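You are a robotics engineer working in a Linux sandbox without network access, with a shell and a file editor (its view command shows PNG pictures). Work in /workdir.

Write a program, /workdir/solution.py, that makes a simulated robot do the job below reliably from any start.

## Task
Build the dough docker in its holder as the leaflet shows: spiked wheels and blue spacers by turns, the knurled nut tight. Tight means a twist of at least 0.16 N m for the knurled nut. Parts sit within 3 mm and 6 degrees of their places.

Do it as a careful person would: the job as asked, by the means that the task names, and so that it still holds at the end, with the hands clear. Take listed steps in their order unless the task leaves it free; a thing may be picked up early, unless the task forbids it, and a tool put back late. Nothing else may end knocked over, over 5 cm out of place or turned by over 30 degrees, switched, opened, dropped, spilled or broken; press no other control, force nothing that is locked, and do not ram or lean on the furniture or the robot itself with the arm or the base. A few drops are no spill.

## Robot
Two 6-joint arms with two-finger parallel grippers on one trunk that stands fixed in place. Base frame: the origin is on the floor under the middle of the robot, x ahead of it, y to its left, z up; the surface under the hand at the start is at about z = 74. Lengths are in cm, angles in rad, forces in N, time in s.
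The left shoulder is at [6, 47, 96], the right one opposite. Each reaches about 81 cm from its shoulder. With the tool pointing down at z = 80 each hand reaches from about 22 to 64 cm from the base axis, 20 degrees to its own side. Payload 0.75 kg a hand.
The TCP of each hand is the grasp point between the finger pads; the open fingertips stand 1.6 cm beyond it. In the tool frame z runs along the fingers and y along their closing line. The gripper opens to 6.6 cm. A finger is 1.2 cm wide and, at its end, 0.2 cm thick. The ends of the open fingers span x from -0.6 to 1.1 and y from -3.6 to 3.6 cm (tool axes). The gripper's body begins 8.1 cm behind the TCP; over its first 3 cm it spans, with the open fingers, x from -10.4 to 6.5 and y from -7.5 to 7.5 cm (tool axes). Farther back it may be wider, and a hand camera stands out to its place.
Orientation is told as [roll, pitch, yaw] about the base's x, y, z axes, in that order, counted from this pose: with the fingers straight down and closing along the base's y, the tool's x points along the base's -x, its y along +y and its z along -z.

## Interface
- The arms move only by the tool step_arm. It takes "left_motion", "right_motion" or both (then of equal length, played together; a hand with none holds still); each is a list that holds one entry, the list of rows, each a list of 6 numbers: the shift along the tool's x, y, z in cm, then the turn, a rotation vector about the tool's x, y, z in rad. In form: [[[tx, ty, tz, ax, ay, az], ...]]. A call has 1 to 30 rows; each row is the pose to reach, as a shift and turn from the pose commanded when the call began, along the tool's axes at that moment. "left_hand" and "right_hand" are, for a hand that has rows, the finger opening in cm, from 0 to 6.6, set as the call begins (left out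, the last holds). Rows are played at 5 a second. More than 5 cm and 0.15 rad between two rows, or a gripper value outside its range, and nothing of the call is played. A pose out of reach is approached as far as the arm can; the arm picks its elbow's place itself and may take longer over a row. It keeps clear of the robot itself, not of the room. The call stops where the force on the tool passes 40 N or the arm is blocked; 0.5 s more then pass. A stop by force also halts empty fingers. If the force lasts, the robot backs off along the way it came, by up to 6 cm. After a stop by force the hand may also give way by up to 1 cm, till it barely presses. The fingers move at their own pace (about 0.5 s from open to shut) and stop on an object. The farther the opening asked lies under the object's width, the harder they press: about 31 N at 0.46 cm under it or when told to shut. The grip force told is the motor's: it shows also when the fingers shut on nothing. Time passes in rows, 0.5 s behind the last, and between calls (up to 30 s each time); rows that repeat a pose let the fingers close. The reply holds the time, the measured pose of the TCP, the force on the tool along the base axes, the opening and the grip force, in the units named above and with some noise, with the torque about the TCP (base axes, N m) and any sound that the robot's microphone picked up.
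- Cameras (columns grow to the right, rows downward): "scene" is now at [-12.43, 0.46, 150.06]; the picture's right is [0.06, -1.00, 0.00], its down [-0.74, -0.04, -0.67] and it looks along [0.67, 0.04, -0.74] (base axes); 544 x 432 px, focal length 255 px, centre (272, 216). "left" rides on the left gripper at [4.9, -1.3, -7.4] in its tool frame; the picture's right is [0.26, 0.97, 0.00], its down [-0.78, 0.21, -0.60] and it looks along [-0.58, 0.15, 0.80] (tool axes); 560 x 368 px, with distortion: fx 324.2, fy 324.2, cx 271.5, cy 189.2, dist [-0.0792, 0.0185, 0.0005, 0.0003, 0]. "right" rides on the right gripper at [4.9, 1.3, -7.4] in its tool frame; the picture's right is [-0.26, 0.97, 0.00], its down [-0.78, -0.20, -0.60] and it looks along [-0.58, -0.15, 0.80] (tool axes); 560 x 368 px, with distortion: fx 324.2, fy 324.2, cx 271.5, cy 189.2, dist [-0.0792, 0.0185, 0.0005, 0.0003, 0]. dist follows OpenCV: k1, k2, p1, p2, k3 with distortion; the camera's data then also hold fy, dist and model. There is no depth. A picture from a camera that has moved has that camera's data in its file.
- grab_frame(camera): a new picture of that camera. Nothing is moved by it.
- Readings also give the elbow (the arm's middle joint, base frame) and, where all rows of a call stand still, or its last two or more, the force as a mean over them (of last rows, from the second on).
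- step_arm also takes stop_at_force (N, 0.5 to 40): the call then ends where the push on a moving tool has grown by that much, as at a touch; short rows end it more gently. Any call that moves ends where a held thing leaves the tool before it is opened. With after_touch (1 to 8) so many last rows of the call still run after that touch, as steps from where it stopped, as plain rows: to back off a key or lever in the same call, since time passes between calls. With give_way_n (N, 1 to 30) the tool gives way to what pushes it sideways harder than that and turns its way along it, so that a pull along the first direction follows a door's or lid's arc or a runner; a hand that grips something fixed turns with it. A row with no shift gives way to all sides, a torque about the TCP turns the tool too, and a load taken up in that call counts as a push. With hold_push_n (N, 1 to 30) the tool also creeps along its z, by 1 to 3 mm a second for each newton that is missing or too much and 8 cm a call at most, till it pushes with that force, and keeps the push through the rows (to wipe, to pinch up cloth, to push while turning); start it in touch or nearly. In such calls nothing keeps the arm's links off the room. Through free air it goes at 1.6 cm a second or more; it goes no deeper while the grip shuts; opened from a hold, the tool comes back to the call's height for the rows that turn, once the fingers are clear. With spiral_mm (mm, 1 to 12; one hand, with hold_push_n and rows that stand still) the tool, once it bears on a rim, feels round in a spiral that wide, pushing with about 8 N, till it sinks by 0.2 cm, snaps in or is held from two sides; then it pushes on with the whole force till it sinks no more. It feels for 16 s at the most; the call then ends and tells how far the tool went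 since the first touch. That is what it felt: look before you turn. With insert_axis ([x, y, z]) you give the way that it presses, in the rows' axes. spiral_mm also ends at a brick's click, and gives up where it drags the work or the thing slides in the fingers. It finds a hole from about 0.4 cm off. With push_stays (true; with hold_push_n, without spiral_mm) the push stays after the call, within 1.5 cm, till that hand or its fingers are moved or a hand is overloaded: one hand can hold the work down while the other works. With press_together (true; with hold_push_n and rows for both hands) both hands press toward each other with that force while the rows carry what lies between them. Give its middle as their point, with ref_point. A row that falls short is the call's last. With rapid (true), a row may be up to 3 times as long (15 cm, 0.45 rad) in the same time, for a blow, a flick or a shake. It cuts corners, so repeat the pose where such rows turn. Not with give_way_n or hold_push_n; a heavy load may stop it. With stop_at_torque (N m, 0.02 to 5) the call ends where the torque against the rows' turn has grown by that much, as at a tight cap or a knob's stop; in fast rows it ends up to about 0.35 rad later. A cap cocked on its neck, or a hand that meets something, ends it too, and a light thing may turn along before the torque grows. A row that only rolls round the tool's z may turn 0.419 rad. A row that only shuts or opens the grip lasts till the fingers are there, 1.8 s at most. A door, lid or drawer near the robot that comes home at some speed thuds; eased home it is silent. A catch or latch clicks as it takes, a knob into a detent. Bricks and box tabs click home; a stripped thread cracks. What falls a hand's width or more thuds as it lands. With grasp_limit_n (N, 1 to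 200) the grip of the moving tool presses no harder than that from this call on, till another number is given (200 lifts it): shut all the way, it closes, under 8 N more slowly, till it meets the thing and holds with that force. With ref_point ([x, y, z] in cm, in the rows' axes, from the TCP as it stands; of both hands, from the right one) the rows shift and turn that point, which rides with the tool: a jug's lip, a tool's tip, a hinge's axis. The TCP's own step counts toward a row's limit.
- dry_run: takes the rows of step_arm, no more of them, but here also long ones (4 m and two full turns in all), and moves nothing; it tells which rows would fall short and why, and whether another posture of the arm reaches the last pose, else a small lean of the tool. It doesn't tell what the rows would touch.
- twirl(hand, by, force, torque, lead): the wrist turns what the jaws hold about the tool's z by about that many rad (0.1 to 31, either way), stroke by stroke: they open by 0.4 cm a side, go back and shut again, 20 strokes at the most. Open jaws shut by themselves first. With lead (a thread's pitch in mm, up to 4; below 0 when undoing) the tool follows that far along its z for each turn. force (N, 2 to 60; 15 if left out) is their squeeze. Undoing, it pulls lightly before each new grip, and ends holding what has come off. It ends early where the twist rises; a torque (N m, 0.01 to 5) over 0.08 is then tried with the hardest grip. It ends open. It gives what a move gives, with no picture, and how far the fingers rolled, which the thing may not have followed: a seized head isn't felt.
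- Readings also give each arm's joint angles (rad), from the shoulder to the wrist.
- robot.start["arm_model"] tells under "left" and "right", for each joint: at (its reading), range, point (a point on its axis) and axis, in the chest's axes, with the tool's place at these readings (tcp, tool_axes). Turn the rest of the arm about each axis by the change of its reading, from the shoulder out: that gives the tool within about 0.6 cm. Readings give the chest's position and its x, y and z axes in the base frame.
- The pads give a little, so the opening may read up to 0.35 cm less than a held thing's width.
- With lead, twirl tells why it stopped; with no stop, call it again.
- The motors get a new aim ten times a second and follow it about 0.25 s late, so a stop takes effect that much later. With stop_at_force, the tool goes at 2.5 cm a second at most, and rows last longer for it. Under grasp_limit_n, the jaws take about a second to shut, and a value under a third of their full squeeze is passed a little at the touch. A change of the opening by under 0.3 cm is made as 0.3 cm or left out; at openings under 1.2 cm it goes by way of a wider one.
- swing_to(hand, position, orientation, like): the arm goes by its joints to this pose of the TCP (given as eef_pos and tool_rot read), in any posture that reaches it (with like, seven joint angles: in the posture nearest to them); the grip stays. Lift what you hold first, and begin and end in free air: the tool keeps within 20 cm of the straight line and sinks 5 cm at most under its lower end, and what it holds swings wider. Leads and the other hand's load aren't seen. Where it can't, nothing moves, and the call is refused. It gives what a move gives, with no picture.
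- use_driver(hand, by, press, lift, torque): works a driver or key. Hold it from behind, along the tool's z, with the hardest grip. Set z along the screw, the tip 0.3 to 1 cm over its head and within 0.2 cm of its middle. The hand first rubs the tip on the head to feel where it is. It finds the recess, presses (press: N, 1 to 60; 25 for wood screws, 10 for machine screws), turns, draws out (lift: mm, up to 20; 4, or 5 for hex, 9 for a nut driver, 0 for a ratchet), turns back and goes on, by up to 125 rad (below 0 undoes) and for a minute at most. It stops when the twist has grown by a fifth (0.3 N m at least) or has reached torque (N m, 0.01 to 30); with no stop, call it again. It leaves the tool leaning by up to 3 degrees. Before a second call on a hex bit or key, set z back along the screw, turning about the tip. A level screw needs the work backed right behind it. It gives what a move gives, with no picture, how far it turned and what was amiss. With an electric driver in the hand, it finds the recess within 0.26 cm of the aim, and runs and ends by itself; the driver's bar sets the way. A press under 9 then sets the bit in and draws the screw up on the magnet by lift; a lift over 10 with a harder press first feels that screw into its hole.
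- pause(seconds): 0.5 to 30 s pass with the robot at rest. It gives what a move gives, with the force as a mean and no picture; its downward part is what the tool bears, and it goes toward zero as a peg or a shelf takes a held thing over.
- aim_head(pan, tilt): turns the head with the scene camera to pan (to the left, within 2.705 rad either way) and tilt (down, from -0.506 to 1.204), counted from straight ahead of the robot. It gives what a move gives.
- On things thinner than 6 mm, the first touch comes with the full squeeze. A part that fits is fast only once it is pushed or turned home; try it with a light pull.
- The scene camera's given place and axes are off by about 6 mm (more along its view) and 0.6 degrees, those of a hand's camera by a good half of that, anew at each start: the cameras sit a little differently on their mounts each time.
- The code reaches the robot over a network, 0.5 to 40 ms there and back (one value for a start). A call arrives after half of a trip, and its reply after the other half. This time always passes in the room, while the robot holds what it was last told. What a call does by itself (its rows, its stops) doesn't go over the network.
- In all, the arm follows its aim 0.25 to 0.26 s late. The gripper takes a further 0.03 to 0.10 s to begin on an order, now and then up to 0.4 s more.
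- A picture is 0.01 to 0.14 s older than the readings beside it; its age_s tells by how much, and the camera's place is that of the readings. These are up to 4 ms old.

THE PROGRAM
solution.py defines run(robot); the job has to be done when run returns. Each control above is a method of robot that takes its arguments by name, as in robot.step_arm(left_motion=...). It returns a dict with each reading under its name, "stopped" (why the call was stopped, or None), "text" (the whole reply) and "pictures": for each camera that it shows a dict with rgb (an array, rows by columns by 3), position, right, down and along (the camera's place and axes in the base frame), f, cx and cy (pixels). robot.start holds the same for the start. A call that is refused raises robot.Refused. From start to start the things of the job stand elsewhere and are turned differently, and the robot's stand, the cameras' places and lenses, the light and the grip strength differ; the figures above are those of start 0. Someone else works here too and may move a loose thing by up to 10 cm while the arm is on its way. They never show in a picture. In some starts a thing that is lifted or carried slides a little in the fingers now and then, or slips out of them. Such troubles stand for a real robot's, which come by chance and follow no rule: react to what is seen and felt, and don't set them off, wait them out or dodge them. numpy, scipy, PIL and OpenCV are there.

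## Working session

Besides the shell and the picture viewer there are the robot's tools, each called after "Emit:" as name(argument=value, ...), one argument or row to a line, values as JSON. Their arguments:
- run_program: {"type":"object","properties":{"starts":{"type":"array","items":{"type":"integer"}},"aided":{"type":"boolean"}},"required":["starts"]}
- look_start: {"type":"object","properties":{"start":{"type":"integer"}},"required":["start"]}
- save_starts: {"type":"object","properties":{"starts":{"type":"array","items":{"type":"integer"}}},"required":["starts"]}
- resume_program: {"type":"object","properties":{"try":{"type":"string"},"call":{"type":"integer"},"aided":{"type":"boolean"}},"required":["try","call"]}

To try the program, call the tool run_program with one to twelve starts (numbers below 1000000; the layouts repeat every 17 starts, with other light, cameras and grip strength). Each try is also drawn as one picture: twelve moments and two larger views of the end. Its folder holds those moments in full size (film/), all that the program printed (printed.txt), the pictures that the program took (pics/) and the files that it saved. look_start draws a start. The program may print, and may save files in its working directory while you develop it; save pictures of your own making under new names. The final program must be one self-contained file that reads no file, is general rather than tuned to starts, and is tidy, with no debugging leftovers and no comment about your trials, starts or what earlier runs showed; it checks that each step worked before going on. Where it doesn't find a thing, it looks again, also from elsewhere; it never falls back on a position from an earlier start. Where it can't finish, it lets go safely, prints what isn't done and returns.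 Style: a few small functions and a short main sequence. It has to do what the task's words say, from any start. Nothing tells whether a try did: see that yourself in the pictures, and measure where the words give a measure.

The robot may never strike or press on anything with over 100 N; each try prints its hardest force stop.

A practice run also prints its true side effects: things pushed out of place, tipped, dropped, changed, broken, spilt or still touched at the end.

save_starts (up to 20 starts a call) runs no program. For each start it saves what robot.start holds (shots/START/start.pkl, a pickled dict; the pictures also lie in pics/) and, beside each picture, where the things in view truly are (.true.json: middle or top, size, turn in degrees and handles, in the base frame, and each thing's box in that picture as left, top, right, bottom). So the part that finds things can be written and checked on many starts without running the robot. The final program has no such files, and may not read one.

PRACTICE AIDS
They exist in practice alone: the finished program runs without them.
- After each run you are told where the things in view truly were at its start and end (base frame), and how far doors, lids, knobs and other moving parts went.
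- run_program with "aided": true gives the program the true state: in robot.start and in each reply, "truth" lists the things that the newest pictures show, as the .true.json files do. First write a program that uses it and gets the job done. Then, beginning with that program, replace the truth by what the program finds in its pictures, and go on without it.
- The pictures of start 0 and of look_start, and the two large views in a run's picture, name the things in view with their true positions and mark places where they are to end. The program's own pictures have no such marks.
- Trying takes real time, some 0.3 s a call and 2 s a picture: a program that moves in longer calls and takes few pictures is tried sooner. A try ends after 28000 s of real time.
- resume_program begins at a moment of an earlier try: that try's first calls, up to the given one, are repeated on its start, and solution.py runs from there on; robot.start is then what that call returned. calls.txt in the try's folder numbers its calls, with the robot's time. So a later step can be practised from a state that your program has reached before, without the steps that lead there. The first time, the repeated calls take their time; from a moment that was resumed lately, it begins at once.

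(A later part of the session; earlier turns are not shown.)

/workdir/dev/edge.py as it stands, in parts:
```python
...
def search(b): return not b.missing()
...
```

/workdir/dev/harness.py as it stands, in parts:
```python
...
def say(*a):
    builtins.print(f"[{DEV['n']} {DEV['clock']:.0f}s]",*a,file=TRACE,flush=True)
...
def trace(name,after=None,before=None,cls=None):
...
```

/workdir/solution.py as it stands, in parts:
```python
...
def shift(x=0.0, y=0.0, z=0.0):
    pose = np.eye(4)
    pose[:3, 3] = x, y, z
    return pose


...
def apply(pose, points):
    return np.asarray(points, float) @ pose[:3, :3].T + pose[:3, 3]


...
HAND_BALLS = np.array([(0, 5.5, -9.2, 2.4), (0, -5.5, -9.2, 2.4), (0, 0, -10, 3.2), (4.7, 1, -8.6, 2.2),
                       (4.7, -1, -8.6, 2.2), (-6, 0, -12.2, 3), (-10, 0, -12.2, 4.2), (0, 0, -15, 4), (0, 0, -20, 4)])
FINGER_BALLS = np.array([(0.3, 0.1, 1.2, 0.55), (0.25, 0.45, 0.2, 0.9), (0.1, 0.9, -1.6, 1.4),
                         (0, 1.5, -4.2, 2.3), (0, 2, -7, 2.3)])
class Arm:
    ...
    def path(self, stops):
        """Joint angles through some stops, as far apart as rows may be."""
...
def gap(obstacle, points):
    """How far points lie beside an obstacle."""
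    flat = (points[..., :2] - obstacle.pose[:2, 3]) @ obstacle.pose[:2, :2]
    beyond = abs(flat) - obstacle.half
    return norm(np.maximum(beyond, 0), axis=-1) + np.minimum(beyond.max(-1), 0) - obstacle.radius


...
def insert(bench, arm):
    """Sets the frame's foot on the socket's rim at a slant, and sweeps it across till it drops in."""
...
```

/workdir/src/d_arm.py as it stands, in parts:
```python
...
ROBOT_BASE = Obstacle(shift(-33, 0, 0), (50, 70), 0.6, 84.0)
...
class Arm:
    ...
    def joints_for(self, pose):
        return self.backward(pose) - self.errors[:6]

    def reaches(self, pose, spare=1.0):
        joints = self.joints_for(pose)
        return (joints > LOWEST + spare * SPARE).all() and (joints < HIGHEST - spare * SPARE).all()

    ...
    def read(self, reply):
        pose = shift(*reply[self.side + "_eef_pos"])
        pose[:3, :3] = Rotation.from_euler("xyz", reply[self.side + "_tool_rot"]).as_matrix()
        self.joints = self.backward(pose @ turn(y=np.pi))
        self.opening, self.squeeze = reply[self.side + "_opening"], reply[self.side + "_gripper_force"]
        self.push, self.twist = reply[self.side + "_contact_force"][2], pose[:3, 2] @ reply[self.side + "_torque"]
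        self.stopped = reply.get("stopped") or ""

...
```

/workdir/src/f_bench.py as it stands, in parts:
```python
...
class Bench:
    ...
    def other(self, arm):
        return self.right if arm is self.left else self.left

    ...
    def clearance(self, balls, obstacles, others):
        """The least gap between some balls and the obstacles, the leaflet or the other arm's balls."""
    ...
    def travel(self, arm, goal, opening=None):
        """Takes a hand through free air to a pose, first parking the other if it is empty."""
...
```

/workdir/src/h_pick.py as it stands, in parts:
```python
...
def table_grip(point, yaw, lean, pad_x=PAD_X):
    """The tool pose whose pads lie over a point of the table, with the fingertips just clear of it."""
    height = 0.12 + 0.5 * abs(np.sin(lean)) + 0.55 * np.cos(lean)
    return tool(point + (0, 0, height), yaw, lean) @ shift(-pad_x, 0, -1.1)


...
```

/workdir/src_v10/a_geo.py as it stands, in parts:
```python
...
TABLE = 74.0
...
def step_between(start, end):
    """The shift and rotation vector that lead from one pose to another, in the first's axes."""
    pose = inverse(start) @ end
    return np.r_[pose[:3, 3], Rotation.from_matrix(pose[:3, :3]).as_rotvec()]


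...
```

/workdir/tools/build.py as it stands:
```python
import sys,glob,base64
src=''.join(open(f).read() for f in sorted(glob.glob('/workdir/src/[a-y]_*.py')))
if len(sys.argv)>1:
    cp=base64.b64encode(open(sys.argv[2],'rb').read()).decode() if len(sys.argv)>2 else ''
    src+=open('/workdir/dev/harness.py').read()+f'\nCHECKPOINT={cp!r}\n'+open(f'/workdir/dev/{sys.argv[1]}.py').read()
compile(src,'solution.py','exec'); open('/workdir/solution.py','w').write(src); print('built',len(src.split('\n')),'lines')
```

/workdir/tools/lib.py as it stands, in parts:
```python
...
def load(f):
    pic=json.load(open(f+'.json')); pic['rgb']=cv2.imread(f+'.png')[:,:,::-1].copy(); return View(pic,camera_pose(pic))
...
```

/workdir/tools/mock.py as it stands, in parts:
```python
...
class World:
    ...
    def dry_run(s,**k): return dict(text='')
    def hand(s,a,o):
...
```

```bash
cd /workdir; cut -c1-200 runs/061_start1005/trace.txt
```

```text
[30 67s]   measure left lean -0.6 wheel 0 {14: 0.85, 2: 0} [49.23 15.74 74.15] moved 0.2 true ([48.3, 15.5, 74.7], -60.0, 0)
[36 74s]   land [ 0.21 -0.01  0.02] [1.4, -1.0, 0.3] [(1.34, 1.3), (0.2, 1.6), (0.03, 1.2), (0.0, 6.5)]
[37 76s]   shut_on 5.6 5.33 24.9
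[43 89s]   land [-0.02  0.01  0.2 ] [0.3, 0.3, -2.4] [(4.93, -2.0), (0.21, 1.6), (0.03, 1.5), (-0.1, 9.3)]
[50 99s]   settle True [ 0.07  0.04 -0.03]
[52 101s] SHOVED wheel ([18.3, 31.0, 74.7], 104.0, 0)
[54 102s] KNOWN [19.07 31.05]
[56 105s]   measure left lean -0.59 wheel 0 {14: 0.95, 2: 0.37} [19.17 31.03 74.09] moved 0.0 true ([18.3, 31.0, 74.7], 104.0, 0)
[63 113s]   land [-0.1  -0.01 -0.05] [1.8, 0.2, -0.2] [(0.48, 1.3), (0.17, 1.4), (0.0, 4.3), (-0.02, 15.2)]
[64 115s]   shut_on 5.6 5.37 25.5
[66 118s]   !! step_arm stopped in row 5 (left hand): the held thing left the tool; the commanded pose is now the measured one []
[67 119s] FAILED something slipped out of the left hand
[67 119s] MISSING
[69 120s] KNOWN [22.08 27.51]
[71 123s] RESULT wheel ([21.2, 27.4, 74.7], 77.0, 0)
[74 132s]   measure right lean -0.59 spacer 0 {2: 0.99, 14: 0.65} [27.25 10.44 74.24] moved 0.0 true ([26.4, 10.2, 74.5], -72.0, 0)
[81 140s]   land [-0.04 -0.02 -0.02] [1.5, 2.2, -1.8] [(0.3, 0.9), (0.07, 1.2), (-0.01, 3.9), (-0.01, 6.6)]
[82 142s]   shut_on 2.0 1.89 25.8
[91 154s]   land [0.1  0.15 0.36] [0.0, 1.0, -0.8] [(-0.04, 0.3), (-0.31, 0.7), (-0.42, 6.1), (-0.02, -1.7)]
[98 165s]   settle True [-0.05  0.01 -0.01]
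[100 166s] SHOVED spacer ([19.8, -12.8, 74.5], -9.0, 0)
[102 168s] KNOWN [ 20.5  -12.63]
[104 170s]   measure right lean -0.29 spacer 0 {2: 1.0} [ 20.3  -12.54  73.89] moved 0.2 true ([19.8, -12.8, 74.5], -9.0, 0)
[110 177s]   land [0.01 0.02 0.11] [0.4, 0.9, -0.8] [(1.4, 0.6), (0.15, 1.5), (-0.01, 4.7), (-0.01, 11.8)]
[111 178s]   shut_on 2.0 1.88 25.9
[118 188s]   land [ 0.05  0.   -0.19] [0.3, -0.1, -0.4] [(0.55, 2.2), (0.32, 1.4), (-0.01, 1.3), (-0.03, 8.0)]
[120 190s]   put_down [ 30.08 -13.95]
[120 190s] KNOWN [ 30.08 -13.95]
[122 192s] RESULT spacer ([29.5, -14.0, 74.5], -7.0, 0)
[125 200s]   measure left lean -0.6 wheel 0 {14: 0.84, 2: 0, 8: 0.13} [54.17 35.52 74.12] moved 0.4 true ([53.1, 35.1, 74.7], -101.0, 0)
[132 208s]   land [ 0.11 -0.09 -0.05] [1.4, 0.4, -0.9] [(0.35, 1.1), (0.21, 0.0), (0.0, 2.6), (0.0, 8.3)]
[133 209s]   shut_on 5.6 5.33 25.3
[137 217s]   land [ 0.09 -0.02  1.17] [2.0, -1.0, -0.9] [(-1.01, 0.4), (3.6, -2.5), (4.04, -2.2), (-0.01, 22.7)]
[144 228s]   settle True [ 0.03 -0.04  0.04]
[146 230s] SHOVED wheel ([19.3, 28.2, 74.7], 30.0, 0)
[148 231s] KNOWN [20.09 28.25]
[150 235s]   measure left lean -0.74 wheel 0 {14: 0.88, 2: 0.98} [20.33 28.35 74.08] moved 0.3 true ([19.3, 28.2, 74.7], 30.0, 0)
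[156 241s]   land [-0.07  0.   -0.04] [-0.9, 0.7, 2.1] [(1.19, 0.4), (0.39, 1.2), (0.04, 0.7), (-0.01, 9.5)]
[157 244s]   shut_on 4.2 4.01 25.0
[164 253s]   land [ 0.02 -0.02 -0.05] [-0.6, 0.0, 1.8] [(4.89, 0.6), (0.39, 2.7), (0.09, 2.3), (0.0, 8.5)]
[166 256s]   put_down [28.06 29.9 ]
[166 256s] KNOWN [21.03 22.86]
[168 257s]   measure left lean -0.74 wheel 0 {14: 0.79, 2: 0.89} [21.41 22.94 74.15] moved 0.4 true ([20.4, 22.8, 74.7], -143.0, 0)
[170 263s]   measure left lean 0.61 wheel 0 {14: 0.99, 2: 0.96} [21.21 22.87 74.03] moved 0.2 true ([20.4, 22.8, 74.7], -143.0, 0)
[176 270s]   land [ 0.09 -0.07  0.08] [1.6, -1.0, -1.2] [(1.3, 1.4), (0.26, 0.0), (-0.01, 2.7), (-0.02, 10.2)]
[177 272s]   shut_on 5.6 5.37 25.0
[184 282s]   land [-0.09 -0.03 -0.12] [-1.4, 0.2, 0.9] [(0.37, 0.8), (0.01, 1.6), (0.0, 5.5), (-0.01, 13.7)]
[186 284s]   put_down [35.81 33.99]
[186 284s] KNOWN [22.96 18.18]
[188 286s] RESULT wheel ([22.1, 18.1, 74.7], -167.0, 0)
[191 294s]   measure right lean -0.58 spacer 0 {2: 0.98, 14: 0.6} [24.23  4.93 74.02] moved 0.0 true ([23.5, 4.6, 74.5], -17.0, 0)
[197 300s]   land [0.02 0.15 0.15] [2.0, 2.2, -1.9] [(1.15, 1.7), (0.1, 1.8), (0.0, 3.7), (-0.01, 7.7)]
[198 302s]   shut_on 2.0 1.89 26.1
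[207 314s]   land [-0.01  0.04  0.15] [0.9, 1.8, -0.5] [(-0.01, 0.6), (-0.15, 3.8), (-0.17, 6.4), (0.02, -2.6)]
[214 324s]   settle True [ 0.04 -0.04 -0.02]
[216 326s] SHOVED spacer ([18.0, -8.0, 74.5], 48.0, 0)
[218 327s] KNOWN [18.75 -7.9 ]
[220 332s]   measure right lean -0.89 spacer 0 {2: 1.0, 14: 0.3} [18.6  -7.86 73.91] moved 0.0 true ([18.0, -8.0, 74.5], 48.0, 0)
[222 335s]   !! step_arm None ["right hand out of reach, approached as far as the arm can: row 2 (row 2: the arm would meet the robot's body; short by 0.9 cm and 0.0 rad)"]
[223 336s]   !! step_arm None ["right hand out of reach, approached as far as the arm can: row 1 (row 1: the arm would meet the robot's body; short by 0.7 cm and 0.017 rad)"]
[223 336s]   land [ 0.73 -0.75  0.88] [-0.4, -3.5, 2.6] [(-0.02, -1.9), (0.0, 2.9)]
[224 338s]     sink -0.17 [-0.59  0.34 -0.17] [-2.1, -0.5, 1.1] 
[227 343s]   search True {'wheel': 5, 'frame': 1, 'spacer': 4, 'nut': 1}
[227 343s] KNOWN [18.71 -7.75]
[229 348s]   measure right lean -0.59 spacer 0 {2: 0.92} [18.53 -7.86 73.91] moved 0.0 true ([18.0, -8.0, 74.5], 48.0, 0)
[231 351s]   !! step_arm None ["right hand out of reach, approached as far as the arm can: row 2 (row 2: the arm would meet the robot's body; short by 0.8 cm and 0.0 rad)"]
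[232 352s]   !! step_arm None ["right hand out of reach, approached as far as the arm can: row 1 (row 1: the arm would meet the robot's body; short by 1.1 cm and 0.017 rad)"]
[233 352s]   !! step_arm None ["right hand out of reach, approached as far as the arm can: row 1 (row 1: the arm would meet the robot's body; short by 0.7 cm and 0.0 rad)"]
[233 352s]   land [0.86 0.14 1.35] [0.5, 0.1, 1.5] [(0.22, 0.4), (0.03, 1.7), (0.01, 0.9)]
[234 355s]     sink -0.38 [-0.55 -0.12 -0.38] [-0.8, -3.0, 0.7] 
[237 358s]   search True {'wheel': 5, 'frame': 1, 'spacer': 4, 'nut': 1}
[237 358s] KNOWN [18.73 -7.76]
[239 363s]   measure right lean -0.6 spacer 0 {2: 0.91} [18.56 -7.86 73.93] moved 0.0 true ([18.0, -8.0, 74.5], 48.0, 0)
[241 366s]   !! step_arm None ["right hand out of reach, approached as far as the arm can: row 1 (row 1: the arm would meet the robot's body; short by 0.4 cm and 0.0 rad)"]
[242 367s]   !! step_arm None ["right hand out of reach, approached as far as the arm can: row 1 (row 1: the arm would meet the robot's body; short by 1.1 cm and 0.017 rad)"]
[243 368s]   !! step_arm None ["right hand out of reach, approached as far as the arm can: row 1 (row 1: the arm would meet the robot's body; short by 0.7 cm and 0.0 rad)"]
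[243 368s]   land [0.79 0.24 1.26] [0.8, 0.8, 1.7] [(0.22, 2.0), (0.03, 0.6), (0.01, 0.1)]
[244 370s]     sink -0.46 [-0.32 -0.24 -0.46] [-2.1, -1.1, 1.8] 
[247 374s]   search True {'wheel': 5, 'frame': 1, 'spacer': 4, 'nut': 1}
[247 374s] KNOWN [18.71 -7.76]
[249 378s]   measure right lean -0.59 spacer 0 {2: 0.94} [18.55 -7.87 73.9 ] moved 0.0 true ([18.0, -8.0, 74.5], 48.0, 0)
[251 381s]   !! step_arm None ["right hand out of reach, approached as far as the arm can: row 1 (row 1: the arm would meet the robot's body; short by 0.4 cm and 0.0 rad)"]
[252 382s]   !! step_arm None ["right hand out of reach, approached as far as the arm can: row 1 (row 1: the arm would meet the robot's body; short by 1.1 cm and 0.017 rad)"]
[253 383s]   !! step_arm None ["right hand out of reach, approached as far as the arm can: row 1 (row 1: the arm would meet the robot's body; short by 0.7 cm and 0.0 rad)"]
[253 383s]   land [0.94 0.36 1.31] [0.5, 1.0, 1.0] [(0.19, 2.0), (0.03, 1.6), (0.01, 1.7)]
[254 385s]     sink -0.33 [-0.6  -0.04 -0.33] [-1.6, -1.5, -0.1] 
[257 389s]   search True {'wheel': 5, 'frame': 1, 'spacer': 4, 'nut': 1}
[259 391s] RESULT spacer ([18.0, -8.0, 74.5], 48.0, 0)
[262 400s]   measure left lean -0.58 spacer 0 {2: 1.0, 14: 0.24} [25.62 -0.46 74.3 ] moved 0.0 true ([24.6, -0.4, 74.5], 15.0, 0)
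[269 408s]   land [ 0.15 -0.04  0.05] [2.0, -1.1, -1.4] [(0.31, 1.0), (0.15, 1.4), (-0.02, 6.0), (-0.02, 10.5)]
[270 410s]   shut_on 2.0 1.89 26.7
[277 420s]   land [-0.    0.06  0.24] [0.7, -1.5, -2.7] [(0.34, 0.3), (0.1, 0.7), (-0.04, 3.7), (-0.04, 10.1)]
[284 429s]   settle True [-0.04 -0.01 -0.01]
[286 431s] SHOVED spacer ([18.1, 13.2, 74.5], -52.0, 0)
[288 432s] KNOWN [18.77 13.2 ]
[290 435s]   measure left lean -0.58 spacer 0 {2: 0.88, 14: 0.24} [18.73 13.2  74.1 ] moved 0.0 true ([18.1, 13.2, 74.5], -52.0, 0)
[293 439s]   !! step_arm None ["left hand out of reach, approached as far as the arm can: row 3 (row 3: the arm would meet the robot's body; short by 0.5 cm and 0.0 rad)"]
[294 440s]   !! step_arm None ["left hand out of reach, approached as far as the arm can: row 1 (row 1: the arm would meet the robot's body; short by 1.2 cm and 0.017 rad)"]
[295 440s]   !! step_arm None ["left hand out of reach, approached as far as the arm can: row 1 (row 1: the arm would meet the robot's body; short by 0.6 cm and 0.017 rad)"]
[295 440s]   land [ 0.31 -0.1   0.57] [0.0, -0.7, 0.6] [(1.47, 1.1), (0.65, 0.9), (0.03, 1.2), (0.01, -0.5)]
[296 442s]   shut_on 2.0 1.86 25.9
[298 444s]   !! step_arm None ["left hand out of reach, approached as far as the arm can: row 2 (row 2: the arm would meet the robot's body; short by 0.8 cm and 0.0 rad)"]
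[302 451s]   land [ 0.07 -0.    0.48] [-0.1, 0.3, -2.1] [(1.54, -2.3), (4.59, -1.7), (0.02, 4.6), (0.02, 6.5)]
[304 454s]   put_down [44.95 18.73]
[304 454s] KNOWN [29.44 18.07]
[306 457s] RESULT spacer ([28.5, 18.0, 74.5], -95.0, 0)
[308 458s]   measure left lean -0.59 wheel 0 {14: 0.91, 2: 0.94} [36.38 20.86 74.18] moved 0.3 true ([35.4, 20.7, 74.7], 63.0, 0)
[315 466s]   land [-0.02  0.   -0.03] [0.1, 0.6, -1.4] [(0.4, 1.9), (0.16, 0.9), (-0.02, 5.6), (-0.04, 9.9)]
[316 468s]   shut_on 5.6 5.35 24.6
[322 476s]   land [ 0.12 -0.05  0.28] [1.0, -2.7, -0.5] [(4.87, 0.7), (0.02, 1.1), (0.01, 4.6), (0.0, 8.4)]
[329 487s]   settle True [-0.06 -0.03  0.  ]
[331 489s] SHOVED wheel ([16.2, 7.9, 74.7], 18.0, 0)
[333 490s] KNOWN [16.96  7.96]
[335 493s]   measure left lean -0.59 wheel 0 {14: 0.88, 2: 0.48} [17.09  7.94 74.28] moved 0.0 true ([16.2, 7.9, 74.7], 18.0, 0)
[341 500s]   land [-0.04  0.08  0.07] [0.7, -1.1, -0.7] [(1.22, 0.0), (0.37, 1.3), (0.03, 1.2), (-0.07, 4.6)]
[342 501s]   shut_on 4.2 4.01 24.8
[350 512s]   land [ 0.05 -0.07  0.02] [-0.5, 0.5, 1.2] [(0.51, 1.1), (0.21, 1.5), (0.04, 3.3), (-0.01, 7.3)]
[352 515s]   put_down [33.89 21.8 ]
[352 515s] KNOWN [22.8  18.32]
[354 517s] RESULT wheel ([22.1, 18.1, 74.7], -167.0, 0)
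[355 521s] end; real 525 cpu 38
```

```bash
cd /workdir; cat > dev/guard.py <<'EOF'
def experiment(b):
    out=[]
    for a,y in ((b.right,-8),(b.left,30)):
      for yaw in np.radians([0,30,45,60,75,-30,-45,-60,180,150,135,120,-150,-135,-120]):
        for lean_ in ((-0.3,-0.6,-0.9) if np.cos(yaw)>0 else (0.3,0.6)):
            g=table_grip(np.array([26,y,TABLE+6.0]),yaw,lean_)
            if not (a.reaches(g) and a.reaches(table_grip(np.array([18,y,TABLE]),yaw,lean_),0.5)): continue
            try: b.travel(a,g,0)
            except Unfinished: continue
            for h in (0,1.5):
                lo,hi=16.0,26.0
                for _ in range(7):
                    x=(lo+hi)/2
                    aim=table_grip(np.array([x,y,TABLE+h]),yaw,lean_)
                    r=b.robot.dry_run(**{a.side+'_motion':[[step_between(a.aim,aim).tolist()]]})
                    if "robot's body" in r['text']: lo=x
                    else: hi=x
                aim=table_grip(np.array([hi,y,TABLE+h]),yaw,lean_)
                balls=a.balls(a.joints_for(aim),0)
                c=b.clearance(balls,[ROBOT_BASE],b.other(a).balls(b.other(a).joints))
                say(a.side,'yaw',round(np.degrees(yaw)),'lean',lean_,'h',h,'limit',round(hi,2),'clear',round(c,2))
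                out.append((a.side,yaw,lean_,h,aim))
    pickle.dump(out,open('guard.pkl','wb'))
EOF
python3 tools/build.py guard runs/054_start1005/cp_28.bin
```

```text
built 1957 lines
```

Emit:
resume_program(
  try="054_start1005",
  call=28,
  aided=true,
)

```text
start 1005: the program ran to its end; ended at 167 s after 812 calls; force stops 0; side effects: none; picture: runs/062_start1005/film.png
truly, at the start (base frame, cm): docker holder middle [38.0, 1.0, 79.4], turned -90.0 degrees; docker frame middle [38.9, -25.7, 75.3], turned -72.0 degrees; spiked wheel middle [22.1, 18.2, 74.7], turned -170.0 degrees; wheel spacer middle [28.5, 18.0, 74.5], turned -95.0 degrees; spiked wheel middle [22.9, 39.4, 74.7], turned 151.0 degrees; wheel spacer middle [26.4, 10.2, 74.5], turned -72.0 degrees; spiked wheel middle [35.4, 20.7, 74.7], turned 63.0 degrees; wheel spacer middle [24.6, -0.4, 74.5], turned 15.0 degrees; spiked wheel middle [53.1, 35.1, 74.7], turned -101.0 degrees; wheel spacer middle [23.5, 4.6, 74.5], turned -17.0 degrees; spiked wheel middle [48.3, 15.5, 74.7], turned -60.0 degrees; leaflet middle [66.0, 4.4, 87.3], turned -98.0 degrees
truly, at the end (base frame, cm): docker holder middle [38.0, 1.0, 79.4], turned -90.0 degrees; docker frame middle [38.9, -25.7, 75.3], turned -72.0 degrees; spiked wheel middle [22.1, 18.2, 74.7], turned -170.0 degrees; wheel spacer middle [28.5, 18.0, 74.5], turned -95.0 degrees; spiked wheel middle [22.9, 39.4, 74.7], turned 151.0 degrees; wheel spacer middle [26.4, 10.2, 74.5], turned -72.0 degrees; spiked wheel middle [35.4, 20.7, 74.7], turned 63.0 degrees; wheel spacer middle [24.6, -0.4, 74.5], turned 15.0 degrees; spiked wheel middle [53.1, 35.1, 74.7], turned -101.0 degrees; wheel spacer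 middle [23.5, 4.6, 74.5], turned -17.0 degrees; spiked wheel middle [48.3, 15.5, 74.7], turned -60.0 degrees
setbacks 0
```

```bash
cd /workdir; cut -c1-200 runs/062_start1005/trace.txt
```

```text
[37 71s] right yaw 0 lean -0.3 h 0 limit 18.34 clear -0.28
[44 71s] right yaw 0 lean -0.3 h 1.5 limit 18.34 clear -0.28
[52 72s] right yaw 0 lean -0.6 h 0 limit 17.41 clear -0.8
[59 72s] right yaw 0 lean -0.6 h 1.5 limit 17.95 clear -0.25
[67 73s] right yaw 0 lean -0.9 h 0 limit 17.02 clear -1.21
[74 73s] right yaw 0 lean -0.9 h 1.5 limit 17.95 clear -0.28
[82 76s] right yaw 30 lean -0.3 h 0 limit 19.44 clear -0.76
[89 76s] right yaw 30 lean -0.3 h 1.5 limit 19.44 clear -0.1
[97 77s] right yaw 30 lean -0.6 h 0 limit 17.95 clear -0.37
[104 77s] right yaw 30 lean -0.6 h 1.5 limit 17.95 clear -0.37
[112 80s] right yaw -30 lean -0.3 h 0 limit 19.36 clear -0.83
[119 80s] right yaw -30 lean -0.3 h 1.5 limit 19.36 clear -0.18
[127 81s] right yaw -30 lean -0.6 h 0 limit 18.11 clear -0.21
[134 81s] right yaw -30 lean -0.6 h 1.5 limit 17.95 clear -0.37
[142 82s] right yaw -30 lean -0.9 h 0 limit 17.41 clear -0.86
[149 82s] right yaw -30 lean -0.9 h 1.5 limit 17.95 clear -0.31
[157 84s] right yaw -45 lean -0.3 h 0 limit 20.22 clear -1.41
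[164 84s] right yaw -45 lean -0.3 h 1.5 limit 19.75 clear -0.31
[172 86s] right yaw -45 lean -0.6 h 0 limit 19.98 clear 0.03
[179 86s] right yaw -45 lean -0.6 h 1.5 limit 18.42 clear -1.05
[187 87s] right yaw -45 lean -0.9 h 0 limit 18.81 clear 0.47
[194 87s] right yaw -45 lean -0.9 h 1.5 limit 18.5 clear 0.16
[202 89s] right yaw -60 lean -0.3 h 0 limit 21.94 clear -1.2
[209 89s] right yaw -60 lean -0.3 h 1.5 limit 19.91 clear -0.67
[217 90s] right yaw -60 lean -0.6 h 0 limit 22.09 clear 0.11
[224 90s] right yaw -60 lean -0.6 h 1.5 limit 20.69 clear -0.89
[232 92s] right yaw -60 lean -0.9 h 0 limit 21.16 clear 0.33
[239 92s] right yaw -60 lean -0.9 h 1.5 limit 20.84 clear 0.02
[247 96s] right yaw 180 lean 0.3 h 0 limit 17.88 clear -0.84
[254 96s] right yaw 180 lean 0.3 h 1.5 limit 17.95 clear -0.23
[262 98s] right yaw 180 lean 0.6 h 0 limit 17.25 clear -0.96
[269 98s] right yaw 180 lean 0.6 h 1.5 limit 18.03 clear -0.18
[277 100s] right yaw 150 lean 0.3 h 0 limit 19.05 clear -0.84
[284 100s] right yaw 150 lean 0.3 h 1.5 limit 19.12 clear 0.08
[292 101s] right yaw 150 lean 0.6 h 0 limit 17.72 clear -0.53
[299 101s] right yaw 150 lean 0.6 h 1.5 limit 18.03 clear -0.22
[307 102s] right yaw 135 lean 0.3 h 0 limit 19.91 clear -1.46
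[314 102s] right yaw 135 lean 0.3 h 1.5 limit 19.52 clear -0.32
[322 104s] right yaw 135 lean 0.6 h 0 limit 19.91 clear 0.3
[329 104s] right yaw 135 lean 0.6 h 1.5 limit 18.34 clear -1.07
[337 105s] right yaw 120 lean 0.3 h 0 limit 21.86 clear -1.12
[344 105s] right yaw 120 lean 0.3 h 1.5 limit 19.83 clear -0.46
[352 107s] right yaw 120 lean 0.6 h 0 limit 21.86 clear 0.13
[359 107s] right yaw 120 lean 0.6 h 1.5 limit 20.77 clear -0.81
[367 110s] right yaw -150 lean 0.3 h 0 limit 19.12 clear -0.84
[374 110s] right yaw -150 lean 0.3 h 1.5 limit 19.12 clear 0.08
[382 112s] right yaw -150 lean 0.6 h 0 limit 17.8 clear -0.45
[389 112s] right yaw -150 lean 0.6 h 1.5 limit 17.95 clear -0.3
[397 113s] right yaw -135 lean 0.3 h 0 limit 19.59 clear -1.69
[404 113s] right yaw -135 lean 0.3 h 1.5 limit 19.59 clear -0.3
[412 114s] right yaw -135 lean 0.6 h 0 limit 19.52 clear -0.09
[419 114s] right yaw -135 lean 0.6 h 1.5 limit 18.19 clear -1.2
[427 116s] right yaw -120 lean 0.3 h 0 limit 21.86 clear -1.12
[434 116s] right yaw -120 lean 0.3 h 1.5 limit 19.83 clear -0.46
[442 117s] right yaw -120 lean 0.6 h 0 limit 21.7 clear -0.03
[449 117s] right yaw -120 lean 0.6 h 1.5 limit 20.61 clear -0.95
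[458 125s] left yaw 0 lean -0.3 h 0 limit 18.19 clear -0.43
[465 125s] left yaw 0 lean -0.3 h 1.5 limit 18.19 clear -0.43
[473 126s] left yaw 0 lean -0.6 h 0 limit 17.41 clear -0.8
[480 126s] left yaw 0 lean -0.6 h 1.5 limit 17.64 clear -0.57
[488 128s] left yaw 0 lean -0.9 h 0 limit 16.7 clear -1.53
[495 128s] left yaw 0 lean -0.9 h 1.5 limit 17.8 clear -0.43
[503 130s] left yaw 30 lean -0.3 h 0 limit 19.36 clear -0.83
[510 130s] left yaw 30 lean -0.3 h 1.5 limit 19.36 clear -0.18
[518 131s] left yaw 30 lean -0.6 h 0 limit 18.34 clear 0.02
[525 131s] left yaw 30 lean -0.6 h 1.5 limit 17.8 clear -0.52
[533 133s] left yaw 30 lean -0.9 h 0 limit 17.17 clear -1.1
[540 133s] left yaw 30 lean -0.9 h 1.5 limit 17.8 clear -0.47
[548 134s] left yaw 45 lean -0.3 h 0 limit 21.39 clear -0.41
[555 134s] left yaw 45 lean -0.3 h 1.5 limit 19.75 clear -0.31
[563 136s] left yaw 45 lean -0.6 h 0 limit 20.38 clear 0.42
[570 136s] left yaw 45 lean -0.6 h 1.5 limit 18.66 clear -0.89
[578 137s] left yaw 60 lean -0.3 h 0 limit 22.17 clear -1.01
[585 137s] left yaw 60 lean -0.3 h 1.5 limit 19.83 clear -0.75
[593 139s] left yaw 60 lean -0.6 h 0 limit 22.09 clear 0.11
[600 139s] left yaw 60 lean -0.6 h 1.5 limit 20.92 clear -0.71
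[608 140s] left yaw 75 lean -0.3 h 0 limit 23.66 clear -0.77
[615 140s] left yaw 75 lean -0.3 h 1.5 limit 19.75 clear -1.53
[623 142s] left yaw 75 lean -0.9 h 0 limit 22.64 clear -0.63
[630 142s] left yaw 75 lean -0.9 h 1.5 limit 23.11 clear -0.16
[638 146s] left yaw 180 lean 0.3 h 0 limit 17.88 clear -0.84
[645 146s] left yaw 180 lean 0.3 h 1.5 limit 17.8 clear -0.39
[653 148s] left yaw 180 lean 0.6 h 0 limit 16.94 clear -1.27
[660 148s] left yaw 180 lean 0.6 h 1.5 limit 17.8 clear -0.41
[668 150s] left yaw 150 lean 0.3 h 0 limit 18.89 clear -0.87
[675 150s] left yaw 150 lean 0.3 h 1.5 limit 19.05 clear 0.0
[683 151s] left yaw 150 lean 0.6 h 0 limit 17.8 clear -0.45
[690 151s] left yaw 150 lean 0.6 h 1.5 limit 17.72 clear -0.53
[698 152s] left yaw 135 lean 0.3 h 0 limit 20.06 clear -1.32
[705 152s] left yaw 135 lean 0.3 h 1.5 limit 19.36 clear -0.34
[713 154s] left yaw 135 lean 0.6 h 0 limit 19.83 clear 0.23
[720 154s] left yaw 135 lean 0.6 h 1.5 limit 18.42 clear -1.0
[728 155s] left yaw 120 lean 0.3 h 0 limit 21.94 clear -1.05
[735 155s] left yaw 120 lean 0.3 h 1.5 limit 19.59 clear -0.7
[743 156s] left yaw 120 lean 0.6 h 0 limit 21.78 clear 0.05
[750 156s] left yaw 120 lean 0.6 h 1.5 limit 20.84 clear -0.74
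[758 160s] left yaw -150 lean 0.3 h 0 limit 19.28 clear -0.84
[765 160s] left yaw -150 lean 0.3 h 1.5 limit 18.97 clear -0.08
[773 161s] left yaw -150 lean 0.6 h 0 limit 17.8 clear -0.45
[780 161s] left yaw -150 lean 0.6 h 1.5 limit 17.72 clear -0.53
[788 162s] left yaw -135 lean 0.3 h 0 limit 21.31 clear -0.15
[795 162s] left yaw -135 lean 0.3 h 1.5 limit 19.44 clear -0.33
[803 164s] left yaw -135 lean 0.6 h 0 limit 19.83 clear 0.23
[810 164s] left yaw -135 lean 0.6 h 1.5 limit 18.42 clear -1.0
[818 165s] left yaw -120 lean 0.3 h 0 limit 22.56 clear -0.46
[825 165s] left yaw -120 lean 0.3 h 1.5 limit 19.59 clear -0.7
[833 167s] left yaw -120 lean 0.6 h 0 limit 21.86 clear 0.13
[840 167s] left yaw -120 lean 0.6 h 1.5 limit 20.84 clear -0.74
[840 167s] end; real 171 cpu 2
```

```bash
cd /workdir; cat tools/lib.py | head -30; python3 tools/build.py >/dev/null; cat > /tmp/g.py <<'EOF'
import pickle,sys
sys.path.insert(0,'/workdir')
from solution import *
D=pickle.load(open('/workdir/runs/062_start1005/guard.pkl','rb'))
def clear(aim,ob):
    f=FINGER_BALLS; hand=np.r_[HAND_BALLS,f,f*(1,-1,1,1)]
    c=apply(aim,hand[:,:3]); be=gap(ob,c); ab=c[:,2]-ob.top
    return (np.hypot(np.maximum(be,0),np.maximum(ab,0))+np.minimum(np.maximum(be,ab),0)-hand[:,3]).min()
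for sh,top in ((-0.25,0),(-0.25,2),(-0.5,2),(-0.5,4),(-0.7,4)):
    ob=ROBOT_BASE._replace(pose=shift(sh)@ROBOT_BASE.pose,top=84+top)
    print('==',sh,top)
    rows={}
    for side,yaw,lean,h,aim in D:
        dx=next(d for d in np.arange(-3,12,0.05) if clear(shift(d)@aim,ob)>0)
        y=abs(round(np.degrees(yaw))); y=min(y,180-y)
        rows.setdefault((y,abs(lean),h),[]).append(dx)
    print('; '.join(f"{k}:{min(v):.1f}" for k,v in sorted(rows.items())))
EOF
python3 /tmp/g.py
```

```text
import sys,json,glob,pickle,time; sys.path.insert(0,'/workdir/tools')
exec(''.join(open(f).read() for f in sorted(glob.glob('/workdir/src/[a-y]_*.py'))))
from vis0 import tile
np.set_printoptions(precision=2,suppress=True,linewidth=170)
def load(f):
    pic=json.load(open(f+'.json')); pic['rgb']=cv2.imread(f+'.png')[:,:,::-1].copy(); return View(pic,camera_pose(pic))
def show(v,solids,pose,sc=3,span=2,pad=15,im=None,crop=True):
    if im is None: im=cv2.resize(v.picture['rgb'][:,:,::-1],None,fx=sc,fy=sc,interpolation=cv2.INTER_CUBIC)
    f=v.edges(solids,pose,span)
    if not f: return im
    P,px,n,g=f; u=v.project(P)
    for a,b,k in zip(u,px,g):
        cv2.circle(im,tuple(map(int,np.round(((a+.5)*sc-.5)*16))),12,(0,0,255) if k and norm(a-b)<1.2 else (0,255,255),-1,cv2.LINE_AA,4)
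    if not crop: return im
    lo=np.maximum(u.min(0)-pad,0).astype(int)*sc; hi=(u.max(0)+pad).astype(int)*sc
    return im[lo[1]:hi[1],lo[0]:hi[0]]
class Fake:
    def __init__(s,start): s.start=start
def start(s): return pickle.load(open(f'/workdir/shots/{s}/start.pkl','rb'))
def things(s):
    th={}
    for f in glob.glob(f'/workdir/shots/{s}/pics/*.true.json'):
        for t in json.load(open(f))['things']: th[(t['name'],tuple(t['centre']))]=t
    return list(th.values())
import zlib,os
def log(run): return pickle.load(open(f'/workdir/runs/{run}/log.pkl','rb'))
def looks(run,only=None):
    out={}; L=[e for e in log(run) if e[0]=='look']
    for side in ('left','right'):
        E=[e for e in L if e[2]==side]; F=sorted(glob.glob(f'/workdir/runs/{run}/pics/*_{side}.png'),key=lambda f:int(f.split('/')[-1].split('_')[0]))
== -0.25 0
(0, 0.3, 0):0.0; (0, 0.3, 1.5):-0.0; (0, 0.6, 0):0.6; (0, 0.6, 1.5):-0.1; (0, 0.9, 0):1.0; (0, 0.9, 1.5):0.0; (30, 0.3, 0):0.6; (30, 0.3, 1.5):-0.3; (30, 0.6, 0):-0.3; (30, 0.6, 1.5):-0.0; (30, 0.9, 0):0.6; (30, 0.9, 1.5):0.1; (45, 0.3, 0):-0.1; (45, 0.3, 1.5):0.4; (45, 0.6, 0):-0.7; (45, 0.6, 1.5):0.8; (45, 0.9, 0):-0.7; (45, 0.9, 1.5):-0.4; (60, 0.3, 0):0.2; (60, 0.3, 1.5):1.7; (60, 0.6, 0):-0.4; (60, 0.6, 1.5):0.5; (60, 0.9, 0):-0.6; (60, 0.9, 1.5):-0.3; (75, 0.3, 0):0.6; (75, 0.3, 1.5):3.1; (75, 0.9, 0):0.4; (75, 0.9, 1.5):-0.1
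== -0.25 2
(0, 0.3, 0):0.0; (0, 0.3, 1.5):0.0; (0, 0.6, 0):0.6; (0, 0.6, 1.5):-0.1; (0, 0.9, 0):1.0; (0, 0.9, 1.5):0.0; (30, 0.3, 0):0.7; (30, 0.3, 1.5):0.7; (30, 0.6, 0):-0.3; (30, 0.6, 1.5):0.1; (30, 0.9, 0):0.6; (30, 0.9, 1.5):0.1; (45, 0.3, 0):-0.0; (45, 0.3, 1.5):1.7; (45, 0.6, 0):-0.7; (45, 0.6, 1.5):0.9; (45, 0.9, 0):-0.7; (45, 0.9, 1.5):-0.4; (60, 0.3, 0):0.3; (60, 0.3, 1.5):3.0; (60, 0.6, 0):-0.4; (60, 0.6, 1.5):0.6; (60, 0.9, 0):-0.6; (60, 0.9, 1.5):-0.3; (75, 0.3, 0):0.7; (75, 0.3, 1.5):4.6; (75, 0.9, 0):0.4; (75, 0.9, 1.5):-0.1
== -0.5 2
(0, 0.3, 0):-0.2; (0, 0.3, 1.5):-0.2; (0, 0.6, 0):0.3; (0, 0.6, 1.5):-0.3; (0, 0.9, 0):0.7; (0, 0.9, 1.5):-0.2; (30, 0.3, 0):0.4; (30, 0.3, 1.5):0.4; (30, 0.6, 0):-0.5; (30, 0.6, 1.5):-0.1; (30, 0.9, 0):0.4; (30, 0.9, 1.5):-0.2; (45, 0.3, 0):-0.3; (45, 0.3, 1.5):1.4; (45, 0.6, 0):-0.9; (45, 0.6, 1.5):0.7; (45, 0.9, 0):-1.0; (45, 0.9, 1.5):-0.7; (60, 0.3, 0):0.0; (60, 0.3, 1.5):2.8; (60, 0.6, 0):-0.6; (60, 0.6, 1.5):0.4; (60, 0.9, 0):-0.8; (60, 0.9, 1.5):-0.5; (75, 0.3, 0):0.4; (75, 0.3, 1.5):4.3; (75, 0.9, 0):0.1; (75, 0.9, 1.5):-0.3
== -0.5 4
(0, 0.3, 0):2.8; (0, 0.3, 1.5):2.7; (0, 0.6, 0):0.5; (0, 0.6, 1.5):-0.3; (0, 0.9, 0):0.7; (0, 0.9, 1.5):-0.2; (30, 0.3, 0):1.7; (30, 0.3, 1.5):1.8; (30, 0.6, 0):0.4; (30, 0.6, 1.5):-0.1; (30, 0.9, 0):0.4; (30, 0.9, 1.5):-0.2; (45, 0.3, 0):-0.3; (45, 0.3, 1.5):1.4; (45, 0.6, 0):-0.8; (45, 0.6, 1.5):0.7; (45, 0.9, 0):-1.0; (45, 0.9, 1.5):-0.7; (60, 0.3, 0):0.0; (60, 0.3, 1.5):2.8; (60, 0.6, 0):-0.6; (60, 0.6, 1.5):0.4; (60, 0.9, 0):-0.8; (60, 0.9, 1.5):-0.5; (75, 0.3, 0):0.4; (75, 0.3, 1.5):4.3; (75, 0.9, 0):0.1; (75, 0.9, 1.5):-0.3
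== -0.7 4
(0, 0.3, 0):2.6; (0, 0.3, 1.5):2.5; (0, 0.6, 0):0.3; (0, 0.6, 1.5):-0.5; (0, 0.9, 0):0.5; (0, 0.9, 1.5):-0.4; (30, 0.3, 0):1.5; (30, 0.3, 1.5):1.6; (30, 0.6, 0):0.2; (30, 0.6, 1.5):-0.3; (30, 0.9, 0):0.2; (30, 0.9, 1.5):-0.4; (45, 0.3, 0):-0.5; (45, 0.3, 1.5):1.2; (45, 0.6, 0):-1.0; (45, 0.6, 1.5):0.5; (45, 0.9, 0):-1.2; (45, 0.9, 1.5):-0.9; (60, 0.3, 0):-0.2; (60, 0.3, 1.5):2.6; (60, 0.6, 0):-0.8; (60, 0.6, 1.5):0.2; (60, 0.9, 0):-1.0; (60, 0.9, 1.5):-0.7; (75, 0.3, 0):0.2; (75, 0.3, 1.5):4.1; (75, 0.9, 0):-0.1; (75, 0.9, 1.5):-0.5
```

```bash
cd /workdir; cat > /tmp/g.py <<'EOF'
import pickle,sys
sys.path.insert(0,'/workdir')
from solution import *
D=pickle.load(open('/workdir/runs/062_start1005/guard.pkl','rb'))
def clear(aim,ob,H):
    f=FINGER_BALLS; hand=np.r_[H,f,f*(1,-1,1,1)]
    c=apply(aim,hand[:,:3]); be=gap(ob,c); ab=c[:,2]-ob.top
    return (np.hypot(np.maximum(be,0),np.maximum(ab,0))+np.minimum(np.maximum(be,ab),0)-hand[:,3]).min()
for sh,ball in ((-0.3,(0,5.5,-9.2,2.4)),(-0.3,(0,6,-9,2.6)),(-0.3,(0,5.8,-8.8,2.7)),(-0.3,(0,5.5,-9.2,3.1))):
    ob=ROBOT_BASE._replace(pose=shift(sh)@ROBOT_BASE.pose)
    H=HAND_BALLS.copy(); H[0]=ball; H[1]=np.array(ball)*(1,-1,1,1)
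    print('==',sh,ball)
    rows={}
    for side,yaw,lean,h,aim in D:
        dx=next(d for d in np.arange(-3,12,0.05) if clear(shift(d)@aim,ob,H)>0)
        y=abs(round(np.degrees(yaw))); y=min(y,180-y)
        rows.setdefault((y,abs(lean),h),[]).append(dx)
    print('; '.join(f"{k}:{min(v):.1f}" for k,v in sorted(rows.items())))
EOF
python3 /tmp/g.py; python3 - <<'EOF'
import pickle,numpy as np
L=pickle.load(open('/workdir/runs/061_start1005/log.pkl','rb'))
for e in L:
    if e[0]=='call' and e[1] in (219,221,223,228,230,233,292,295):
        print(e[1],e[2],{k:v for k,v in e[4].items() if k.endswith('eef_pos') or k.endswith('tool_rot')})
EOF
```

```text
== -0.3 (0, 5.5, -9.2, 2.4)
(0, 0.3, 0):-0.0; (0, 0.3, 1.5):-0.1; (0, 0.6, 0):0.5; (0, 0.6, 1.5):-0.1; (0, 0.9, 0):0.9; (0, 0.9, 1.5):-0.0; (30, 0.3, 0):0.5; (30, 0.3, 1.5):-0.4; (30, 0.6, 0):-0.3; (30, 0.6, 1.5):-0.1; (30, 0.9, 0):0.6; (30, 0.9, 1.5):0.0; (45, 0.3, 0):-0.1; (45, 0.3, 1.5):0.4; (45, 0.6, 0):-0.7; (45, 0.6, 1.5):0.8; (45, 0.9, 0):-0.8; (45, 0.9, 1.5):-0.5; (60, 0.3, 0):0.2; (60, 0.3, 1.5):1.7; (60, 0.6, 0):-0.4; (60, 0.6, 1.5):0.5; (60, 0.9, 0):-0.6; (60, 0.9, 1.5):-0.3; (75, 0.3, 0):0.5; (75, 0.3, 1.5):3.1; (75, 0.9, 0):0.3; (75, 0.9, 1.5):-0.1
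== -0.3 (0, 6, -9, 2.6)
(0, 0.3, 0):-0.0; (0, 0.3, 1.5):-0.1; (0, 0.6, 0):0.5; (0, 0.6, 1.5):-0.1; (0, 0.9, 0):0.9; (0, 0.9, 1.5):-0.0; (30, 0.3, 0):1.1; (30, 0.3, 1.5):0.1; (30, 0.6, 0):-0.2; (30, 0.6, 1.5):-0.1; (30, 0.9, 0):0.6; (30, 0.9, 1.5):0.0; (45, 0.3, 0):0.5; (45, 0.3, 1.5):1.5; (45, 0.6, 0):-0.1; (45, 0.6, 1.5):1.5; (45, 0.9, 0):-0.1; (45, 0.9, 1.5):0.2; (60, 0.3, 0):0.9; (60, 0.3, 1.5):2.9; (60, 0.6, 0):0.3; (60, 0.6, 1.5):1.2; (60, 0.9, 0):0.1; (60, 0.9, 1.5):0.4; (75, 0.3, 0):1.3; (75, 0.3, 1.5):4.3; (75, 0.9, 0):1.1; (75, 0.9, 1.5):0.6
== -0.3 (0, 5.8, -8.8, 2.7)
(0, 0.3, 0):-0.0; (0, 0.3, 1.5):-0.1; (0, 0.6, 0):0.5; (0, 0.6, 1.5):-0.1; (0, 0.9, 0):0.9; (0, 0.9, 1.5):-0.0; (30, 0.3, 0):1.2; (30, 0.3, 1.5):0.4; (30, 0.6, 0):-0.1; (30, 0.6, 1.5):-0.1; (30, 0.9, 0):0.6; (30, 0.9, 1.5):0.0; (45, 0.3, 0):0.5; (45, 0.3, 1.5):1.7; (45, 0.6, 0):-0.1; (45, 0.6, 1.5):1.5; (45, 0.9, 0):-0.1; (45, 0.9, 1.5):0.2; (60, 0.3, 0):0.8; (60, 0.3, 1.5):3.0; (60, 0.6, 0):0.2; (60, 0.6, 1.5):1.2; (60, 0.9, 0):0.1; (60, 0.9, 1.5):0.4; (75, 0.3, 0):1.2; (75, 0.3, 1.5):4.4; (75, 0.9, 0):1.0; (75, 0.9, 1.5):0.5
== -0.3 (0, 5.5, -9.2, 3.1)
(0, 0.3, 0):-0.0; (0, 0.3, 1.5):-0.1; (0, 0.6, 0):0.5; (0, 0.6, 1.5):-0.1; (0, 0.9, 0):0.9; (0, 0.9, 1.5):-0.0; (30, 0.3, 0):1.2; (30, 0.3, 1.5):0.4; (30, 0.6, 0):-0.0; (30, 0.6, 1.5):-0.1; (30, 0.9, 0):0.6; (30, 0.9, 1.5):0.0; (45, 0.3, 0):0.6; (45, 0.3, 1.5):1.6; (45, 0.6, 0):-0.0; (45, 0.6, 1.5):1.5; (45, 0.9, 0):-0.1; (45, 0.9, 1.5):0.2; (60, 0.3, 0):0.9; (60, 0.3, 1.5):2.9; (60, 0.6, 0):0.3; (60, 0.6, 1.5):1.2; (60, 0.9, 0):0.1; (60, 0.9, 1.5):0.4; (75, 0.3, 0):1.3; (75, 0.3, 1.5):4.3; (75, 0.9, 0):1.0; (75, 0.9, 1.5):0.6
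219 step_arm {'left_eef_pos': [32.67, 41.54, 100.92], 'left_tool_rot': [-0.061, 0.005, -0.461], 'right_eef_pos': [22.27, -9.39, 80.73], 'right_tool_rot': [-0.124, -0.921, 2.747]}
221 step_arm {'left_eef_pos': [32.67, 41.54, 100.92], 'left_tool_rot': [-0.061, 0.005, -0.461], 'right_eef_pos': [19.6, -8.82, 78.09], 'right_tool_rot': [-0.092, -0.925, 2.452]}
223 step_arm {'left_eef_pos': [32.66, 41.56, 100.93], 'left_tool_rot': [-0.061, 0.005, -0.461], 'right_eef_pos': [19.65, -8.64, 78.11], 'right_tool_rot': [-0.1, -0.925, 2.457]}
228 step_arm {'left_eef_pos': [32.66, 41.57, 100.94], 'left_tool_rot': [-0.061, 0.003, -0.461], 'right_eef_pos': [21.15, -7.13, 81.31], 'right_tool_rot': [-0.086, -0.621, -3.04]}
230 step_arm {'left_eef_pos': [32.65, 41.57, 100.94], 'left_tool_rot': [-0.059, 0.004, -0.461], 'right_eef_pos': [19.29, -7.37, 78.9], 'right_tool_rot': [-0.067, -0.63, -3.058]}
233 step_arm {'left_eef_pos': [32.65, 41.57, 100.94], 'left_tool_rot': [-0.059, 0.004, -0.461], 'right_eef_pos': [19.12, -7.47, 78.68], 'right_tool_rot': [-0.065, -0.63, -3.061]}
292 step_arm {'left_eef_pos': [19.99, 12.87, 77.92], 'left_tool_rot': [-0.007, -0.803, -3.06], 'right_eef_pos': [32.69, -41.08, 100.99], 'right_tool_rot': [0.028, 0.002, 0.564]}
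295 step_arm {'left_eef_pos': [19.07, 12.92, 77.27], 'left_tool_rot': [-0.009, -0.794, -3.062], 'right_eef_pos': [32.69, -41.08, 101.0], 'right_tool_rot': [0.028, 0.002, 0.564]}
```

```bash
cd /workdir; python3 - <<'EOF'
import glob,re,numpy as np
R=[]
for f in sorted(glob.glob('runs/0[3-6]*/trace.txt')):
    L=open(f).read().split('\n')
    for i,l in enumerate(L[:-1]):
        m=re.search(r' land \[([^\]]*)\]',l)
        if m and 'shut_on' in L[i+1]:
            v=np.array(m.group(1).split(),float); R.append((np.hypot(*v[:2]),f,v,L[i+1]))
R.sort(key=lambda r:-r[0]); print(len(R))
for r in R[:15]: print(round(r[0],2),*r[1:])
EOF
grep -n "take(" src/*.py
```

```text
1265
0.79 runs/052_start202/trace.txt [0.11 0.78 0.9 ] [421 680s] SETBACK the fingers did not get hold @ attempt>thread_part>fetch>move_part>pick>take>shut_on
0.67 runs/040_start15/trace.txt [0.45 0.49 0.91] [442 698s] SETBACK the fingers did not get hold @ attempt>thread_part>fetch>pick>take>shut_on
0.52 runs/040_start14/trace.txt [-0.51  0.12 -0.08] [423 640s]   shut_on 5.6 5.35 24.0
0.46 runs/043_start36/trace.txt [0.45 0.07 1.38] [428 615s] SETBACK the fingers did not get hold @ attempt>fit_nut>seat>seat_nut>fetch>pick>take>shut_on
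0.42 runs/045_start40/trace.txt [0.42 0.01 0.41] [108 205s]   shut_on 3.6 3.53 22.2
0.37 runs/045_start51/trace.txt [ 0.26 -0.27  0.38] [330 464s]   shut_on 2.0 1.88 21.5
0.37 runs/054_start1004/trace.txt [ 0.3  -0.22 -0.06] [320 532s]   shut_on 5.6 5.4 18.5
0.37 runs/045_start57/trace.txt [-0.21  0.3  -0.  ] [106 203s]   shut_on 1.0 0.94 25.5
0.36 runs/042_start34/trace.txt [ 0.33 -0.14  0.11] [32 78s]   shut_on 3.6 3.56 22.3
0.36 runs/041_start0/trace.txt [-0.35  0.06 -0.09] [204 362s]   shut_on 5.6 5.33 30.1
0.34 runs/040_start19/trace.txt [ 0.03  0.34 -0.09] [229 316s]   shut_on 2.0 1.76 32.5
0.33 runs/051_start160/trace.txt [0.31 0.11 0.03] [418 674s]   shut_on 5.6 5.36 27.9
0.33 runs/061_start1005/trace.txt [ 0.31 -0.1   0.57] [296 442s]   shut_on 2.0 1.86 25.9
0.31 runs/043_start5/trace.txt [-0.27  0.16  0.15] [349 550s]   shut_on 2.0 1.8 17.6
0.31 runs/045_start56/trace.txt [ 0.19 -0.24 -0.34] [322 512s]   shut_on 2.0 1.82 23.2
src/h_pick.py:51:def take(arm, grip, width, feel=1.2):
src/h_pick.py:109:    take(arm, grip, option.width)
src/i_holder.py:83:    take(arm, grip, option.width)
src/k_frame.py:53:    take(taker, frame @ grip, AXLE_WIDTH, 0)
```

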